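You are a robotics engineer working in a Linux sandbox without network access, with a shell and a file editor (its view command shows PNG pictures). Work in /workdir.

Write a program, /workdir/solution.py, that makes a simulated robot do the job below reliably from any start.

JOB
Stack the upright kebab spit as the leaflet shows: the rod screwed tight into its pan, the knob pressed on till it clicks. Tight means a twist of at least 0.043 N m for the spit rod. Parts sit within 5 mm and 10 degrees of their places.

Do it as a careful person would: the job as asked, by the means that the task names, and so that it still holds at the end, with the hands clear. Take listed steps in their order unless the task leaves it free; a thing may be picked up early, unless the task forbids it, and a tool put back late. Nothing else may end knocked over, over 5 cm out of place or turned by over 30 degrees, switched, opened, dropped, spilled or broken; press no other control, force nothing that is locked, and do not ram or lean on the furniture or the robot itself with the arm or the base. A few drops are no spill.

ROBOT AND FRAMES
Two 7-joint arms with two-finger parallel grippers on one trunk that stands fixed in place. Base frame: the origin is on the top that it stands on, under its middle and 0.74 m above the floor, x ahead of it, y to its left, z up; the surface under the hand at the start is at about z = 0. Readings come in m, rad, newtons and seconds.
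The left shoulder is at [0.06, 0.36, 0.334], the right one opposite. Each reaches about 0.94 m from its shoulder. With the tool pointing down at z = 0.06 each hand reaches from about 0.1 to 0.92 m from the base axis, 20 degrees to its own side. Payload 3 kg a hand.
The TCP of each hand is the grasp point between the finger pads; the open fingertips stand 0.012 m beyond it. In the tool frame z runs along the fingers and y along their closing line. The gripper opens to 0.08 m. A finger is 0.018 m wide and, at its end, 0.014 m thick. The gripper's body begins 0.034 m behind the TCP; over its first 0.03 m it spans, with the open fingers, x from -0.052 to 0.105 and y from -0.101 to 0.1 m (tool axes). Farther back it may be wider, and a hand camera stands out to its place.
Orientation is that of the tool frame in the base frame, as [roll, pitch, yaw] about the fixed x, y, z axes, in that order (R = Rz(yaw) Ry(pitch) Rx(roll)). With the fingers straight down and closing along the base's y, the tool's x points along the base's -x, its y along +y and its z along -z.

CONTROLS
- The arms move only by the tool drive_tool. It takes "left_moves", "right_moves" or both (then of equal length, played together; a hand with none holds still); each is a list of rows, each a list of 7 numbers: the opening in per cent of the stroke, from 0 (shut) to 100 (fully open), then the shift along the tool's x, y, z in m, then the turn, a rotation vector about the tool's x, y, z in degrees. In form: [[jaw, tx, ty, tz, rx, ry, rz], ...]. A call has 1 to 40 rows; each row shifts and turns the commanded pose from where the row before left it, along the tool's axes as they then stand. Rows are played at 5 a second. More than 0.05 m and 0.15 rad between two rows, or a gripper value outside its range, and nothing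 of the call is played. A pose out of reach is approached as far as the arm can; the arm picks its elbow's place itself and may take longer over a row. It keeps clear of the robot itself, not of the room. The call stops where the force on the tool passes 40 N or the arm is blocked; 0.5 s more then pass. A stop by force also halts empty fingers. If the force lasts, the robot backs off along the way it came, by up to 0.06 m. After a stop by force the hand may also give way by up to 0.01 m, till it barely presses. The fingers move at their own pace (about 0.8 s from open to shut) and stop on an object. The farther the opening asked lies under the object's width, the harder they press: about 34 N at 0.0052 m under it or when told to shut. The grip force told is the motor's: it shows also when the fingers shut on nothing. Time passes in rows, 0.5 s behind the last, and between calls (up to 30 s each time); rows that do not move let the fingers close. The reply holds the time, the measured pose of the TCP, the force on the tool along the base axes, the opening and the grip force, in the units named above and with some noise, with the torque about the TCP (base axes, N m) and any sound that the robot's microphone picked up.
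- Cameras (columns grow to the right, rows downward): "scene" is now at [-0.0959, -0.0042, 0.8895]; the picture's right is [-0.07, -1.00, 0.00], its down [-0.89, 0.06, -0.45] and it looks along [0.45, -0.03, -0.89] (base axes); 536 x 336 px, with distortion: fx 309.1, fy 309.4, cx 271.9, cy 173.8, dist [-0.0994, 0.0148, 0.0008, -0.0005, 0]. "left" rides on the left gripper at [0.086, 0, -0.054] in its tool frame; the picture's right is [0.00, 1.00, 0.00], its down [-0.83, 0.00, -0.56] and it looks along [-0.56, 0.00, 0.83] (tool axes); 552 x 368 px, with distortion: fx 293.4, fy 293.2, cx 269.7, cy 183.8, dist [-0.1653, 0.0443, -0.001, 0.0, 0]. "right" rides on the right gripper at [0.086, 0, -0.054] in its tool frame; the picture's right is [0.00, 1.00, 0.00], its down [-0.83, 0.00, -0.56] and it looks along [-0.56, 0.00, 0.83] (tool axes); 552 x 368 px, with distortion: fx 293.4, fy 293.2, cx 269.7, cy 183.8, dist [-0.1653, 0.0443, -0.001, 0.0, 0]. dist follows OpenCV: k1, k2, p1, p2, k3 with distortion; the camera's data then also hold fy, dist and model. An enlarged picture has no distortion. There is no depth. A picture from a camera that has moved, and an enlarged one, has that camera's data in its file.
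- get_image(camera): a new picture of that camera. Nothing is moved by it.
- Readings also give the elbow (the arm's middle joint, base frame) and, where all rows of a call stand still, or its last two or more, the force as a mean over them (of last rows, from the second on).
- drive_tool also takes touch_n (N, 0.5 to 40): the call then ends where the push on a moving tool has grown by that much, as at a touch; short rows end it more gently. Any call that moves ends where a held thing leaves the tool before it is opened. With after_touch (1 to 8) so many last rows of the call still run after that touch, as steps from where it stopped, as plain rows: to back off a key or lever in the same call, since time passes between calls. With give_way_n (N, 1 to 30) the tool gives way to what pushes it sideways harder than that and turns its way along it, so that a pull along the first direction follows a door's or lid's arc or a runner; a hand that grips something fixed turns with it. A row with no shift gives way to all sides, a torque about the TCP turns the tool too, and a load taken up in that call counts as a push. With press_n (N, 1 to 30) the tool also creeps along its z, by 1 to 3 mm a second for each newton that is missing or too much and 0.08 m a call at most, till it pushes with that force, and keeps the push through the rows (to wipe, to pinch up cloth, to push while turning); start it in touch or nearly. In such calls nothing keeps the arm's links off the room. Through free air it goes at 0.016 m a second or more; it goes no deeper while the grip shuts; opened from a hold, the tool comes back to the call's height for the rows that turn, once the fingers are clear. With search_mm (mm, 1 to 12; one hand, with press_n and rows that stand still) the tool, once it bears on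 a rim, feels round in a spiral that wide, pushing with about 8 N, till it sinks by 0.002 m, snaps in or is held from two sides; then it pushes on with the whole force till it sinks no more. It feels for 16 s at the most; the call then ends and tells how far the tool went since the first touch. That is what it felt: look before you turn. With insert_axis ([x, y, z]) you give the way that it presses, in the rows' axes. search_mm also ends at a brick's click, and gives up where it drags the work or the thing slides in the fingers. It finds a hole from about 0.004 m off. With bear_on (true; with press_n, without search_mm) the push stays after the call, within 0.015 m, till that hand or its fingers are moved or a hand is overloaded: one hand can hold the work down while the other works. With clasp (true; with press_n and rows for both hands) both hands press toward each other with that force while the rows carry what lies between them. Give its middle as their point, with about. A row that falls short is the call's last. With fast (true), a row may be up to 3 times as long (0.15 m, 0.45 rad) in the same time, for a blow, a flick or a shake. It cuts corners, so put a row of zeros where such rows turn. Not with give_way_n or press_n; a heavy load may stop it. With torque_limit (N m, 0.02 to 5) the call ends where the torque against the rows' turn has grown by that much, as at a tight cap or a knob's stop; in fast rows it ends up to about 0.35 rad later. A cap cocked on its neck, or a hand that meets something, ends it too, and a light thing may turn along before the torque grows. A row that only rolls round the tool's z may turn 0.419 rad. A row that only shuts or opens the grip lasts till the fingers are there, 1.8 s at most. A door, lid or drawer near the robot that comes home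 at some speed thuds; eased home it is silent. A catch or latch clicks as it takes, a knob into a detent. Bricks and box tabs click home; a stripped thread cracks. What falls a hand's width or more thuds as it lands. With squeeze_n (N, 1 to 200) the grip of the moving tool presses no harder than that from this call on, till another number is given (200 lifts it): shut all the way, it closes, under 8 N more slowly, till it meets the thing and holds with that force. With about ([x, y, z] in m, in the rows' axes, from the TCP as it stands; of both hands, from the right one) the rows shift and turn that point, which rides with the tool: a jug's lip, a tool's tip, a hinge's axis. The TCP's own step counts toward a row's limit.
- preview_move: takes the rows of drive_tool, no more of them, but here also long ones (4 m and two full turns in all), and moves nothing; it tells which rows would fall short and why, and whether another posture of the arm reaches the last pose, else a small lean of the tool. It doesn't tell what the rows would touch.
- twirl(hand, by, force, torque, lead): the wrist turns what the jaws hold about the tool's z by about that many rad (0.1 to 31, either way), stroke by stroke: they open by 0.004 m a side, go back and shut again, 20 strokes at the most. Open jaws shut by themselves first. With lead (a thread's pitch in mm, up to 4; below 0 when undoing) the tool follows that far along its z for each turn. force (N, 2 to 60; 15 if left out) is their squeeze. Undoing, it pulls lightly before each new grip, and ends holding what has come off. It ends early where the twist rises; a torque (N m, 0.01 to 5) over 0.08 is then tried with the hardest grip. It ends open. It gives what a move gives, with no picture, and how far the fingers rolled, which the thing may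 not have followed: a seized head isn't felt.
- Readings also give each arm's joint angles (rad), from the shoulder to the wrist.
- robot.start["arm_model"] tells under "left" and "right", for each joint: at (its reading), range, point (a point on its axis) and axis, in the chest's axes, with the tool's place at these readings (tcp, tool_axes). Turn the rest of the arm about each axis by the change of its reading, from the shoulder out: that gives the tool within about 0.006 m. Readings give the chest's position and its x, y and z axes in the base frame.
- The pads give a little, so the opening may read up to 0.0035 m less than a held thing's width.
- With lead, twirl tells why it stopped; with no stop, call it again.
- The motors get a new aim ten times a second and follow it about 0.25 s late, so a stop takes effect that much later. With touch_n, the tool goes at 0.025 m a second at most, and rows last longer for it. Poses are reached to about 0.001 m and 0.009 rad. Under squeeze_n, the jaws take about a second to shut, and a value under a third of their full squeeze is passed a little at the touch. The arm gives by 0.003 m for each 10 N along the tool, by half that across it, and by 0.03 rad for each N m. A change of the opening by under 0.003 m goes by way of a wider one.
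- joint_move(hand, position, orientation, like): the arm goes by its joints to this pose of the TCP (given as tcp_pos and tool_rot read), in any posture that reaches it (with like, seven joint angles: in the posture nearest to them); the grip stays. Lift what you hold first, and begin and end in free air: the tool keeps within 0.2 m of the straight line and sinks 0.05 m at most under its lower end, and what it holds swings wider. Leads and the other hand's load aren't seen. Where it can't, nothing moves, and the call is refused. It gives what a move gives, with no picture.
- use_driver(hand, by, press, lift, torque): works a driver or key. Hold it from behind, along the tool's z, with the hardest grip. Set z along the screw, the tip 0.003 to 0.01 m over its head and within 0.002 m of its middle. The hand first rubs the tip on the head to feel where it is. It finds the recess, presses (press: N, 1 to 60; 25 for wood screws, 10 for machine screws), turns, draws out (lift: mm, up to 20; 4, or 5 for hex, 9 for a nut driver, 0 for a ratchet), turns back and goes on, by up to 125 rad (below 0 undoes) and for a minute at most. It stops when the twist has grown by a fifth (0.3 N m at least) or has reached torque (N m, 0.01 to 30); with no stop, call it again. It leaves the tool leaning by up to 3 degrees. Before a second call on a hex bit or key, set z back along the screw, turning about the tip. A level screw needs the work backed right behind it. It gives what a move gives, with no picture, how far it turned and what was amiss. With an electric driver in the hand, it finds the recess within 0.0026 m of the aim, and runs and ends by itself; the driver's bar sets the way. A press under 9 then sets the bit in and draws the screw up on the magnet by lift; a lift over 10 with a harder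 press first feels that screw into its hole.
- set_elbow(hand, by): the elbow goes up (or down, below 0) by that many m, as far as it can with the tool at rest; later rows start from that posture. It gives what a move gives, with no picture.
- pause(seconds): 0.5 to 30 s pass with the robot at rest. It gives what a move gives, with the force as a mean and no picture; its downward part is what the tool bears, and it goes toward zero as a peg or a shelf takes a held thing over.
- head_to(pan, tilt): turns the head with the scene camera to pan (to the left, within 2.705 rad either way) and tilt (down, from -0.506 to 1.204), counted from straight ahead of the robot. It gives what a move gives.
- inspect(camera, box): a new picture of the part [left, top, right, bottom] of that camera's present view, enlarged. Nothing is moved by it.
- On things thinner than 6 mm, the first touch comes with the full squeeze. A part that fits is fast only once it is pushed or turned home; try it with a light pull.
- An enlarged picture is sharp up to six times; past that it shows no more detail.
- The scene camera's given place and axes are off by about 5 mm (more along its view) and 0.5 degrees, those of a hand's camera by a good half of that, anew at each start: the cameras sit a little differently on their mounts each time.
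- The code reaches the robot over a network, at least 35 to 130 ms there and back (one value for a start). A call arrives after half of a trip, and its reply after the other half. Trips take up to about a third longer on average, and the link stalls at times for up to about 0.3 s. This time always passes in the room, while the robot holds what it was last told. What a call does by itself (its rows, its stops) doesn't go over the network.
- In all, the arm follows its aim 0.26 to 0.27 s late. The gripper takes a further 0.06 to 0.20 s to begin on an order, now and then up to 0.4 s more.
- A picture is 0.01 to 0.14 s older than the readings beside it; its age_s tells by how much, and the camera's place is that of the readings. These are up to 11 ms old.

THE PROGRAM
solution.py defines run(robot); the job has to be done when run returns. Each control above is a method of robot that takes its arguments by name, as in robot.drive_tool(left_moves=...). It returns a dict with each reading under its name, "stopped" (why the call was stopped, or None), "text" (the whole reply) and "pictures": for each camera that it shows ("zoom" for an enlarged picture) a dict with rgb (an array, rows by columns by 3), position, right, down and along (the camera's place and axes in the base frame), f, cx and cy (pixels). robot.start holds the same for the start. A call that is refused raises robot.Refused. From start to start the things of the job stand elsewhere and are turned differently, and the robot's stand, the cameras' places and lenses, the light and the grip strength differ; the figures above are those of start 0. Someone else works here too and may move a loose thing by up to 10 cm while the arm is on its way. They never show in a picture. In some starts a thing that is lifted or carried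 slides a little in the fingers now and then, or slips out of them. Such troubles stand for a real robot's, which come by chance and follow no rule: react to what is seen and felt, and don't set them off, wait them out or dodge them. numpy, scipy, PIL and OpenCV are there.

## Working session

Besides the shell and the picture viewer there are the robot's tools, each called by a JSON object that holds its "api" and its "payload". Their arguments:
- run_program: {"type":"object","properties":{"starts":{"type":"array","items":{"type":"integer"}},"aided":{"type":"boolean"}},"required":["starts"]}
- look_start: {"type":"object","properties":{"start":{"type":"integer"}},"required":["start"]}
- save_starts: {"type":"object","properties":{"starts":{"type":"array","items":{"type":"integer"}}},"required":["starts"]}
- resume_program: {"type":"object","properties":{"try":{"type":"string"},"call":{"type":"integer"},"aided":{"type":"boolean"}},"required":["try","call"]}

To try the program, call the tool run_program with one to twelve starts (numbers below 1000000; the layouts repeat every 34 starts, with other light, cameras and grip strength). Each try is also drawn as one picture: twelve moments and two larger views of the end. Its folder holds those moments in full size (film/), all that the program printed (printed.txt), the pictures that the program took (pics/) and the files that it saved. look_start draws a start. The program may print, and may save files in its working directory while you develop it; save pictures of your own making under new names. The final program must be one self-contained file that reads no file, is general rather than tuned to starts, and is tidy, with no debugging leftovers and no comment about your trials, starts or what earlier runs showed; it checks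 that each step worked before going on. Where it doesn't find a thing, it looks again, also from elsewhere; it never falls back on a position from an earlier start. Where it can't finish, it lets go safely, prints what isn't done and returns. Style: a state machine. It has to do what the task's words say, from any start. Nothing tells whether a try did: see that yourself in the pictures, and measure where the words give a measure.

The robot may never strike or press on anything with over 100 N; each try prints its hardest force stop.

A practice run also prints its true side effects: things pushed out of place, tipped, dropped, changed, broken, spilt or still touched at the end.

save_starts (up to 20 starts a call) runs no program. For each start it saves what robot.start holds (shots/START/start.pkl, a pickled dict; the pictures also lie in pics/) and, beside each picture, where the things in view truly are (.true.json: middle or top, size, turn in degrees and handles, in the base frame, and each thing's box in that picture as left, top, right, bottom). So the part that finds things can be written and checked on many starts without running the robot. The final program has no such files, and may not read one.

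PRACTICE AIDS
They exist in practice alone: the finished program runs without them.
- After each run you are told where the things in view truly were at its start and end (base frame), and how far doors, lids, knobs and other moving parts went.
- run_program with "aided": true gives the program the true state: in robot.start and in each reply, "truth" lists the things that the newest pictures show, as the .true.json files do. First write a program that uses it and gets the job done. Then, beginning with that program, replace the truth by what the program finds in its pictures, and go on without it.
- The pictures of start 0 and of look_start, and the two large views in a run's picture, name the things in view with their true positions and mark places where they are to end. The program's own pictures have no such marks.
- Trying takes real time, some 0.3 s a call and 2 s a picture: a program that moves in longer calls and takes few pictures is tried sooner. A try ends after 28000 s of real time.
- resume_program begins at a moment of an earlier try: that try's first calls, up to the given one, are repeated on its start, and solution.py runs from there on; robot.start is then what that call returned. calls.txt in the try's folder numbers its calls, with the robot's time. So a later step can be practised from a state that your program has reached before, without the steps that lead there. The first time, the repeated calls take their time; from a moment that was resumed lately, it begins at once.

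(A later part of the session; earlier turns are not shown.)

{"api": "save_starts", "payload": {"starts": [1062,1063,1064,1065,1066,1067,1068,1069,1070,1071,1072,1073,1074,1075,1076,1077,1078,1079,1080,1081]}}

```text
shots/1062: start.pkl, pics/000_scene.true.json, pics/000_right.true.json, pics/000_left.true.json
shots/1063: start.pkl, pics/000_scene.true.json, pics/000_right.true.json, pics/000_left.true.json
shots/1064: start.pkl, pics/000_scene.true.json, pics/000_right.true.json, pics/000_left.true.json
shots/1065: start.pkl, pics/000_scene.true.json, pics/000_right.true.json, pics/000_left.true.json
shots/1066: start.pkl, pics/000_scene.true.json, pics/000_right.true.json, pics/000_left.true.json
shots/1067: start.pkl, pics/000_scene.true.json, pics/000_right.true.json, pics/000_left.true.json
shots/1068: start.pkl, pics/000_scene.true.json, pics/000_right.true.json, pics/000_left.true.json
shots/1069: start.pkl, pics/000_scene.true.json, pics/000_right.true.json, pics/000_left.true.json
shots/1070: start.pkl, pics/000_scene.true.json, pics/000_right.true.json, pics/000_left.true.json
shots/1071: start.pkl, pics/000_scene.true.json, pics/000_right.true.json, pics/000_left.true.json
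shots/1072: start.pkl, pics/000_scene.true.json, pics/000_right.true.json, pics/000_left.true.json
shots/1073: start.pkl, pics/000_scene.true.json, pics/000_right.true.json, pics/000_left.true.json
shots/1074: start.pkl, pics/000_scene.true.json, pics/000_right.true.json, pics/000_left.true.json
shots/1075: start.pkl, pics/000_scene.true.json, pics/000_right.true.json, pics/000_left.true.json
shots/1076: start.pkl, pics/000_scene.true.json, pics/000_right.true.json, pics/000_left.true.json
shots/1077: start.pkl, pics/000_scene.true.json, pics/000_right.true.json, pics/000_left.true.json
shots/1078: start.pkl, pics/000_scene.true.json, pics/000_right.true.json, pics/000_left.true.json
shots/1079: start.pkl, pics/000_scene.true.json, pics/000_right.true.json, pics/000_left.true.json
shots/1080: start.pkl, pics/000_scene.true.json, pics/000_right.true.json, pics/000_left.true.json
shots/1081: start.pkl, pics/000_scene.true.json, pics/000_right.true.json, pics/000_left.true.json
```

{"api": "save_starts", "payload": {"starts": [1082,1083,1084,1085,1088,1089,1090,1091,1092,1093,1094,1095,1096,1097,1098,1099,1100,1101,1102,1103]}}

```text
shots/1082: start.pkl, pics/000_scene.true.json, pics/000_right.true.json, pics/000_left.true.json
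shots/1083: start.pkl, pics/000_scene.true.json, pics/000_right.true.json, pics/000_left.true.json
shots/1084: start.pkl, pics/000_scene.true.json, pics/000_right.true.json, pics/000_left.true.json
shots/1085: start.pkl, pics/000_scene.true.json, pics/000_right.true.json, pics/000_left.true.json
shots/1088: start.pkl, pics/000_scene.true.json, pics/000_right.true.json, pics/000_left.true.json
shots/1089: start.pkl, pics/000_scene.true.json, pics/000_right.true.json, pics/000_left.true.json
shots/1090: start.pkl, pics/000_scene.true.json, pics/000_right.true.json, pics/000_left.true.json
shots/1091: start.pkl, pics/000_scene.true.json, pics/000_right.true.json, pics/000_left.true.json
shots/1092: start.pkl, pics/000_scene.true.json, pics/000_right.true.json, pics/000_left.true.json
shots/1093: start.pkl, pics/000_scene.true.json, pics/000_right.true.json, pics/000_left.true.json
shots/1094: start.pkl, pics/000_scene.true.json, pics/000_right.true.json, pics/000_left.true.json
shots/1095: start.pkl, pics/000_scene.true.json, pics/000_right.true.json, pics/000_left.true.json
shots/1096: start.pkl, pics/000_scene.true.json, pics/000_right.true.json, pics/000_left.true.json
shots/1097: start.pkl, pics/000_scene.true.json, pics/000_right.true.json, pics/000_left.true.json
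shots/1098: start.pkl, pics/000_scene.true.json, pics/000_right.true.json, pics/000_left.true.json
shots/1099: start.pkl, pics/000_scene.true.json, pics/000_right.true.json, pics/000_left.true.json
shots/1100: start.pkl, pics/000_scene.true.json, pics/000_right.true.json, pics/000_left.true.json
shots/1101: start.pkl, pics/000_scene.true.json, pics/000_right.true.json, pics/000_left.true.json
shots/1102: start.pkl, pics/000_scene.true.json, pics/000_right.true.json, pics/000_left.true.json
shots/1103: start.pkl, pics/000_scene.true.json, pics/000_right.true.json, pics/000_left.true.json
```

{"api": "save_starts", "payload": {"starts": [1104,1105,1106,1107,1108,1109,1110,1111,1112,1113,1114,1115,1116,1117,1118,1119,1122,1123,1124,1125]}}

```text
shots/1104: start.pkl, pics/000_scene.true.json, pics/000_right.true.json, pics/000_left.true.json
shots/1105: start.pkl, pics/000_scene.true.json, pics/000_right.true.json, pics/000_left.true.json
shots/1106: start.pkl, pics/000_scene.true.json, pics/000_right.true.json, pics/000_left.true.json
shots/1107: start.pkl, pics/000_scene.true.json, pics/000_right.true.json, pics/000_left.true.json
shots/1108: start.pkl, pics/000_scene.true.json, pics/000_right.true.json, pics/000_left.true.json
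shots/1109: start.pkl, pics/000_scene.true.json, pics/000_right.true.json, pics/000_left.true.json
shots/1110: start.pkl, pics/000_scene.true.json, pics/000_right.true.json, pics/000_left.true.json
shots/1111: start.pkl, pics/000_scene.true.json, pics/000_right.true.json, pics/000_left.true.json
shots/1112: start.pkl, pics/000_scene.true.json, pics/000_right.true.json, pics/000_left.true.json
shots/1113: start.pkl, pics/000_scene.true.json, pics/000_right.true.json, pics/000_left.true.json
shots/1114: start.pkl, pics/000_scene.true.json, pics/000_right.true.json, pics/000_left.true.json
shots/1115: start.pkl, pics/000_scene.true.json, pics/000_right.true.json, pics/000_left.true.json
shots/1116: start.pkl, pics/000_scene.true.json, pics/000_right.true.json, pics/000_left.true.json
shots/1117: start.pkl, pics/000_scene.true.json, pics/000_right.true.json, pics/000_left.true.json
shots/1118: start.pkl, pics/000_scene.true.json, pics/000_right.true.json, pics/000_left.true.json
shots/1119: start.pkl, pics/000_scene.true.json, pics/000_right.true.json, pics/000_left.true.json
shots/1122: start.pkl, pics/000_scene.true.json, pics/000_right.true.json, pics/000_left.true.json
shots/1123: start.pkl, pics/000_scene.true.json, pics/000_right.true.json, pics/000_left.true.json
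shots/1124: start.pkl, pics/000_scene.true.json, pics/000_right.true.json, pics/000_left.true.json
shots/1125: start.pkl, pics/000_scene.true.json, pics/000_right.true.json, pics/000_left.true.json
```

{"api": "save_starts", "payload": {"starts": [1126,1127,1128,1129,1130,1131,1132,1133,1134,1135,1136,1137,1138,1139,1140,1141,1142,1143,1144,1145]}}

```text
shots/1126: start.pkl, pics/000_scene.true.json, pics/000_right.true.json, pics/000_left.true.json
shots/1127: start.pkl, pics/000_scene.true.json, pics/000_right.true.json, pics/000_left.true.json
shots/1128: start.pkl, pics/000_scene.true.json, pics/000_right.true.json, pics/000_left.true.json
shots/1129: start.pkl, pics/000_scene.true.json, pics/000_right.true.json, pics/000_left.true.json
shots/1130: start.pkl, pics/000_scene.true.json, pics/000_right.true.json, pics/000_left.true.json
shots/1131: start.pkl, pics/000_scene.true.json, pics/000_right.true.json, pics/000_left.true.json
shots/1132: start.pkl, pics/000_scene.true.json, pics/000_right.true.json, pics/000_left.true.json
shots/1133: start.pkl, pics/000_scene.true.json, pics/000_right.true.json, pics/000_left.true.json
shots/1134: start.pkl, pics/000_scene.true.json, pics/000_right.true.json, pics/000_left.true.json
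shots/1135: start.pkl, pics/000_scene.true.json, pics/000_right.true.json, pics/000_left.true.json
shots/1136: start.pkl, pics/000_scene.true.json, pics/000_right.true.json, pics/000_left.true.json
shots/1137: start.pkl, pics/000_scene.true.json, pics/000_right.true.json, pics/000_left.true.json
shots/1138: start.pkl, pics/000_scene.true.json, pics/000_right.true.json, pics/000_left.true.json
shots/1139: start.pkl, pics/000_scene.true.json, pics/000_right.true.json, pics/000_left.true.json
shots/1140: start.pkl, pics/000_scene.true.json, pics/000_right.true.json, pics/000_left.true.json
shots/1141: start.pkl, pics/000_scene.true.json, pics/000_right.true.json, pics/000_left.true.json
shots/1142: start.pkl, pics/000_scene.true.json, pics/000_right.true.json, pics/000_left.true.json
shots/1143: start.pkl, pics/000_scene.true.json, pics/000_right.true.json, pics/000_left.true.json
shots/1144: start.pkl, pics/000_scene.true.json, pics/000_right.true.json, pics/000_left.true.json
shots/1145: start.pkl, pics/000_scene.true.json, pics/000_right.true.json, pics/000_left.true.json
```

{"api": "save_starts", "payload": {"starts": [1146,1147,1148,1149,1150,1151,1152,1153,1156,1157,1158,1159,1160,1161,1162,1163,1164,1165,1166,1167]}}

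```text
shots/1146: start.pkl, pics/000_scene.true.json, pics/000_right.true.json, pics/000_left.true.json
shots/1147: start.pkl, pics/000_scene.true.json, pics/000_right.true.json, pics/000_left.true.json
shots/1148: start.pkl, pics/000_scene.true.json, pics/000_right.true.json, pics/000_left.true.json
shots/1149: start.pkl, pics/000_scene.true.json, pics/000_right.true.json, pics/000_left.true.json
shots/1150: start.pkl, pics/000_scene.true.json, pics/000_right.true.json, pics/000_left.true.json
shots/1151: start.pkl, pics/000_scene.true.json, pics/000_right.true.json, pics/000_left.true.json
shots/1152: start.pkl, pics/000_scene.true.json, pics/000_right.true.json, pics/000_left.true.json
shots/1153: start.pkl, pics/000_scene.true.json, pics/000_right.true.json, pics/000_left.true.json
shots/1156: start.pkl, pics/000_scene.true.json, pics/000_right.true.json, pics/000_left.true.json
shots/1157: start.pkl, pics/000_scene.true.json, pics/000_right.true.json, pics/000_left.true.json
shots/1158: start.pkl, pics/000_scene.true.json, pics/000_right.true.json, pics/000_left.true.json
shots/1159: start.pkl, pics/000_scene.true.json, pics/000_right.true.json, pics/000_left.true.json
shots/1160: start.pkl, pics/000_scene.true.json, pics/000_right.true.json, pics/000_left.true.json
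shots/1161: start.pkl, pics/000_scene.true.json, pics/000_right.true.json, pics/000_left.true.json
shots/1162: start.pkl, pics/000_scene.true.json, pics/000_right.true.json, pics/000_left.true.json
shots/1163: start.pkl, pics/000_scene.true.json, pics/000_right.true.json, pics/000_left.true.json
shots/1164: start.pkl, pics/000_scene.true.json, pics/000_right.true.json, pics/000_left.true.json
shots/1165: start.pkl, pics/000_scene.true.json, pics/000_right.true.json, pics/000_left.true.json
shots/1166: start.pkl, pics/000_scene.true.json, pics/000_right.true.json, pics/000_left.true.json
shots/1167: start.pkl, pics/000_scene.true.json, pics/000_right.true.json, pics/000_left.true.json
```

{"api": "save_starts", "payload": {"starts": [1168,1169,1170,1171,1172,1173,1174,1175,1176,1177,1178,1179,1180,1181,1182,1183,1184,1185,1186,1187]}}

```text
shots/1168: start.pkl, pics/000_scene.true.json, pics/000_right.true.json, pics/000_left.true.json
shots/1169: start.pkl, pics/000_scene.true.json, pics/000_right.true.json, pics/000_left.true.json
shots/1170: start.pkl, pics/000_scene.true.json, pics/000_right.true.json, pics/000_left.true.json
shots/1171: start.pkl, pics/000_scene.true.json, pics/000_right.true.json, pics/000_left.true.json
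shots/1172: start.pkl, pics/000_scene.true.json, pics/000_right.true.json, pics/000_left.true.json
shots/1173: start.pkl, pics/000_scene.true.json, pics/000_right.true.json, pics/000_left.true.json
shots/1174: start.pkl, pics/000_scene.true.json, pics/000_right.true.json, pics/000_left.true.json
shots/1175: start.pkl, pics/000_scene.true.json, pics/000_right.true.json, pics/000_left.true.json
shots/1176: start.pkl, pics/000_scene.true.json, pics/000_right.true.json, pics/000_left.true.json
shots/1177: start.pkl, pics/000_scene.true.json, pics/000_right.true.json, pics/000_left.true.json
shots/1178: start.pkl, pics/000_scene.true.json, pics/000_right.true.json, pics/000_left.true.json
shots/1179: start.pkl, pics/000_scene.true.json, pics/000_right.true.json, pics/000_left.true.json
shots/1180: start.pkl, pics/000_scene.true.json, pics/000_right.true.json, pics/000_left.true.json
shots/1181: start.pkl, pics/000_scene.true.json, pics/000_right.true.json, pics/000_left.true.json
shots/1182: start.pkl, pics/000_scene.true.json, pics/000_right.true.json, pics/000_left.true.json
shots/1183: start.pkl, pics/000_scene.true.json, pics/000_right.true.json, pics/000_left.true.json
shots/1184: start.pkl, pics/000_scene.true.json, pics/000_right.true.json, pics/000_left.true.json
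shots/1185: start.pkl, pics/000_scene.true.json, pics/000_right.true.json, pics/000_left.true.json
shots/1186: start.pkl, pics/000_scene.true.json, pics/000_right.true.json, pics/000_left.true.json
shots/1187: start.pkl, pics/000_scene.true.json, pics/000_right.true.json, pics/000_left.true.json
```

```bash
cd /workdir && ls && wc -l src/*.py && cat src/b_view.py
```

```text
__pycache__
brief.py
build.sh
dev_col.py
dev_drop.py
dev_force.py
dev_grip.py
dev_hinge.py
dev_log.py
dev_mast.py
dev_slip.py
dev_stub.py
dev_survey.py
ds.py
ex1.py
ex10.py
ex11.py
ex2.py
ex3.py
ex4.py
ex5.py
ex6.py
ex7.py
ex8.py
ex9.py
exlib.py
layouts.pkl
mont.py
offjob.py
pics
rodlib.py
runs
shapefit.py
shots
solution.py
src
start0
t1.py
t10.py
t11.py
t12.py
t13.py
t14.py
t15.py
t16.py
t17.py
t18.py
t19.py
t2.py
t20.py
t21.py
t22.py
t23.py
t24.py
t25.py
t26.py
t27.py
t28.py
t29.py
t3.py
t30.py
t31.py
t32.py
t33.py
t34.py
t35.py
t36.py
t37.py
t38.py
t39.py
t4.py
t40.py
t41.py
t42.py
t43.py
t44.py
t45.py
t46.py
t47.py
t48.py
t49.py
t5.py
t50.py
t51.py
t52.py
t53.py
t54.py
t55.py
t56.py
t57.py
t58.py
t59.py
t6.py
t60.py
t61.py
t62.py
t63.py
t64.py
t65.py
t66.py
t67.py
t7.py
t8.py
tmp
  149 src/a_head.py
   88 src/b_view.py
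  260 src/c_plan.py
  105 src/d_see.py
  269 src/d_shape.py
   99 src/e_arm.py
  650 src/f_job.py
 1620 total


# ---------------------------------------------------------------- pictures

# The range of hue (degrees) and of saturation that each kind of surface shows, in log colour ratios.
PAINTS = {"onion": (-100, -10, 0.05, 2), "onion skin": (-60, -12, 0.28, 2),
          "tomato": (6, 40, 0.42, 3), "tomato skin": (2, 45, 0.76, 3),
          "zucchini": (78, 175, 0.07, 3), "zucchini skin": (108, 175, 0.25, 3),
          "lemon": (68, 97, 0.1, 3), "lemon skin": (68, 95, 0.6, 3),
          "patty": (9, 30, 0.22, 0.72), "knob": (28, 47, 0.2, 0.7), "holder": (46, 64, 0.16, 0.6),
          "table": (-165, -115, 0.1, 0.6)}
# The most saturation and lightness that each kind of grey surface shows.
GREYS = {"pan": (0.1, 95), "paper": (0.1, 300), "rod": (0.2, 300)}


def within(value, low, high, softness):
    return np.clip(np.minimum(value - low, high - value) / softness + 0.5, 0, 1)


def stands_out(middle, left, right):
    """How clearly a grey value is lighter than those on both its sides, from 0 to 1."""
    return np.clip((middle - np.maximum(left, right)) / (0.3 * middle + 1), 0, 1)


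def chroma(colours):
    logs = np.log(colours + 5)
    return logs[..., :2] - logs[..., 1:]


def colour_cast(picture):
    """The chroma of a picture's white and light grey surfaces."""
    colours = picture["rgb"].reshape(-1, 3).astype(np.float32)
    tints = chroma(colours)
    white = ((np.linalg.norm(tints, axis=1) < 0.2) & (tints[:, 0] > -0.08)
             & (colours.min(1) > np.median(colours)) & (colours.max(1) < 250))
    return np.median(tints[white], 0) if white.any() else np.zeros(2)


class View:
    """A picture and the camera that took it; for a hand camera also the tool's pose and the mount's error."""

    def __init__(self, picture, cast=(0, 0), tool=None, mount_error=np.zeros(6)):
        self.picture, self.cast, self.tool = picture, cast, tool
        self.image = cv2.GaussianBlur(picture["rgb"].astype(np.float32), (0, 0), 0.7)
        self.size = np.array(self.image.shape[1::-1])
        self.focus = np.array([picture["f"], picture.get("fy", picture["f"])])
        self.centre = np.array([picture["cx"], picture["cy"]])
        self.dist = picture.get("dist")
        self.mount(mount_error)

    def mount(self, error):
        """Places the camera, with its mount shifted and turned by the error in the tool's axes."""
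        self.mount_error = error
        frame = np.eye(3) if self.tool is None else self.tool[1]
        self.position = self.picture["position"] + frame @ error[:3]
        self.axes = Rotation.from_rotvec(frame @ error[3:]).apply([self.picture[k] for k in ("right", "down", "along")])

    def project(self, points):
        local = (points - self.position) @ self.axes.T
        flat = local[..., :2] / np.maximum(local[..., 2:], 1e-3)
        if self.dist is not None:
            k1, k2, p1, p2, k3 = self.dist
            x, y = np.moveaxis(flat, -1, 0)
            r = np.minimum(x * x + y * y, 2.0)
            gain = 1 + r * (k1 + r * (k2 + r * k3))
            flat = np.stack([x * gain + 2 * p1 * x * y + p2 * (r + 2 * x * x),
                             y * gain + 2 * p2 * x * y + p1 * (r + 2 * y * y)], -1)
        return flat * self.focus + self.centre

    def inside(self, pixels):
        return ((pixels >= 0) & (pixels <= self.size - 1)).all(-1)

    def metres_per_pixel(self, point):
        return float((point - self.position) @ self.axes[2]) / self.focus[0]

    def sample(self, pixels):
        """The colours at a two-dimensional array of pixels."""
        return cv2.remap(self.image, pixels.astype(np.float32), None, cv2.INTER_LINEAR, borderMode=cv2.BORDER_REPLICATE)

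    def paint(self, kind, colours):
        """How well colours of this picture suit that kind of surface, from 0 to 1."""
        red, green = np.moveaxis(chroma(colours) - self.cast, -1, 0)
        saturation = np.hypot(red, green)
        if kind in GREYS:
            most, lightest = GREYS[kind]
            return within(saturation, -1, most, 0.4 * most) * within(colours.max(-1), -99, lightest, 20)
        hue_low, hue_high, low, high = PAINTS[kind]
        return within(np.degrees(np.arctan2(green, red)), hue_low, hue_high, 4) * within(saturation, low, high, 0.05)
```

```bash
cd /workdir && cat src/a_head.py && cat ds.py
```

```text
"""Stack the kebab spit: screw the rod into its pan, thread the slices on it, click the knob on."""
import contextlib
import itertools
import math
import re
from dataclasses import dataclass

import cv2
import numpy as np
from scipy.ndimage import gaussian_filter1d, uniform_filter1d
from scipy.optimize import least_squares
from scipy.spatial.transform import Rotation

UP = np.array([0.0, 0.0, 1.0])

# The leaflet's steps after the pan, and each thing's radius and height.
STEPS = ("rod", "onion", "patty", "tomato", "patty", "zucchini", "patty", "lemon", "knob")
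SHAPES = {"onion": (0.028, 0.014), "patty": (0.028, 0.018), "tomato": (0.027, 0.012), "zucchini": (0.024, 0.013),
          "lemon": (0.025, 0.012), "knob": (0.013, 0.03), "rod": (0.004, 0.138), "pan": (0.088, 0.02),
          "holder": (0.036, 0.04)}
SLICES = ("onion", "patty", "tomato", "zucchini", "lemon")
BOARD_TOP = 0.008
HUB_TOP = 0.02
ROD_FOOT_IN_HOLDER, ROD_FOOT_LOOSE, ROD_FOOT_TIGHT = 0.006, 0.015, 0.009
SPIT_SHOULDER = 0.13
SPIT_TOP = ROD_FOOT_TIGHT + SHAPES["rod"][1]
KNOB_FOOT_HOME = 0.13


class Retry(Exception):
    """A step did not work. The state machine goes on from the state given, or else from its recovery."""

    def __init__(self, reason, state=None):
        super().__init__(reason)
        self.state = state


# ---------------------------------------------------------------- geometry

def turn(axis, angle):
    """Rotation matrices about x, y or z for an array of angles."""
    angle = np.asarray(angle, float)
    i = "xyz".index(axis)
    j, k = (i + 1) % 3, (i + 2) % 3
    m = np.zeros(angle.shape + (3, 3))
    m[..., i, i] = 1
    m[..., j, j] = m[..., k, k] = np.cos(angle)
    m[..., k, j] = np.sin(angle)
    m[..., j, k] = -np.sin(angle)
    return m


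def apply(m, v):
    return np.einsum("...ij,...j->...i", m, v)


def transposed(m):
    return np.swapaxes(m, -1, -2)


def unit(v):
    return v / (np.linalg.norm(v, axis=-1, keepdims=True) + 1e-12)


def angle_between(a, b):
    return math.acos(float(np.clip(unit(a) @ unit(b), -1, 1)))


def swing(a, b):
    """The smallest rotation that takes direction a to direction b."""
    return Rotation.from_rotvec(unit(np.cross(a, b)) * angle_between(a, b)).as_matrix()


def pointing_down(yaw, lean=0.0):
    """Tool rotation with the hand camera looking towards yaw and the fingers leaning that way too."""
    return turn("z", yaw) @ np.diag([-1.0, 1.0, -1.0]) @ turn("y", -np.asarray(lean))


@dataclass(eq=False)
class Part:
    """A thing: its middle and its axes, of which z runs from its foot to its top."""
    kind: str
    centre: np.ndarray
    frame: np.ndarray

    @classmethod
    def standing(cls, kind, place, foot=0.0, yaw=0.0):
        return cls(kind, np.array([place[0], place[1], foot + SHAPES[kind][1] / 2]), turn("z", yaw))

    @property
    def axis(self):
        return self.frame[:, 2]

    @property
    def radius(self):
        return SHAPES[self.kind][0]

    @property
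    def height(self):
        return SHAPES[self.kind][1]

    @property
    def fallen(self):
        return bool(self.axis[2] < 0.5)

    @property
    def heading(self):
        """The direction that the top leans to, seen from above."""
        return math.atan2(self.axis[1], self.axis[0])

    def at(self, height):
        """The point on the axis that far above the foot."""
        return self.centre + self.axis * (height - self.height / 2)

    def abreast(self, point):
        """The point on the axis that is nearest to this one."""
        return self.centre + self.axis * ((point - self.centre) @ self.axis)

    def place(self, points):
        """Where points lie that are given in the thing's own axes, from the middle of its foot."""
        return self.at(0) + points @ self.frame.T

    def distance(self, other):
        """How far the other thing is, seen from above."""
        return math.dist(self.centre[:2], other.centre[:2])

    def moved(self, change):
        return Part(self.kind, self.centre + change[:3], Rotation.from_rotvec(change[3:6]).as_matrix() @ self.frame)

    def swung(self, pivot, axis):
        """The thing turned about the pivot till it has that axis."""
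        spin = swing(self.axis, axis)
        return Part(self.kind, pivot + spin @ (self.centre - pivot), spin @ self.frame)

    def into(self, position, rotation):
        return Part(self.kind, rotation.T @ (self.centre - position), rotation.T @ self.frame)

    def out_of(self, position, rotation):
        return Part(self.kind, position + rotation @ self.centre, rotation @ self.frame)

    def post(self):
        """An upright cylinder (x, y, radius, top) round the thing."""
        level = math.hypot(*self.axis[:2])
        return (*self.centre[:2], self.radius + level * self.height / 2,
                self.centre[2] + abs(self.axis[2]) * self.height / 2 + level * self.radius)

    def balls(self):
        count = math.ceil(self.height / max(self.radius, 0.012))
        return [(*self.at(self.height * (i + 0.5) / count), self.radius + 0.003) for i in range(count)]
import pickle,glob,sys,json,time
for f in sorted(glob.glob('/workdir/src/[a-f]_*.py')): exec(compile(open(f).read(),f,'exec'))
from mont import mont
np.set_printoptions(precision=4,suppress=True,linewidth=180)
NAMES = {'spit drip pan': 'pan', 'onion slice': 'onion', 'kefta patty': 'patty', 'tomato slice': 'tomato', 'zucchini slice': 'zucchini','lemon slice': 'lemon', 'spit rod': 'rod', 'spit knob': 'knob', 'rod holder': 'holder'}
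LAY=pickle.load(open('/workdir/layouts.pkl','rb'))
import functools
@functools.cache
def cast(run,cam): return colour_cast(dict(rgb=cv2.imread(f'/workdir/runs/{run}/pics/000_{cam}.png')[...,::-1]))
def layout(run): return LAY.get(int(run.split('start')[1])%34)
class Rec(dict):
    __getattr__=dict.get
    def view(s,mount=None):
        pic=dict(s.pic,rgb=cv2.imread(s.file)[...,::-1]);return View(pic,cast(s.run,s.cam),s.tool,np.zeros(6) if mount is None else mount)
    def true(s,kind,near=None):
        c=[t for t in s.truth or [] if NAMES.get(t['name'])==kind]
        if not c: return None
        return min(c,key=lambda t:np.linalg.norm(np.subtract(t['centre'],near)) if near is not None else 0)
def load(run):
    d=f'/workdir/runs/{run}';L=pickle.load(open(d+'/log.pkl','rb'));F=[f for f in sorted(glob.glob(d+'/pics/*.png'),key=lambda f:int(f.split('/')[-1].split('_')[0])) if '/000_' not in f]
    assert len(F)==len(L),(len(F),len(L))
    return [Rec(l,file=f,n=i,run=run) for i,(l,f) in enumerate(zip(L,F))]
def bgr(v): return np.ascontiguousarray(np.clip(v.image,0,255).astype(np.uint8)[...,::-1])
def dots(im,px,col=(0,255,0),r=1):
    for u in np.reshape(px,(-1,2)):
        if np.isfinite(u).all() and np.abs(u).max()<5000: cv2.circle(im,(int(round(u[0]*8)),int(round(u[1]*8))),r*8,col,-1,cv2.LINE_AA,3)
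    return im
RUNS=[r.split('/')[-2] for r in sorted(glob.glob('/workdir/runs/*/log.pkl')) if int(r.split('/')[-2][:3])>=20]
```

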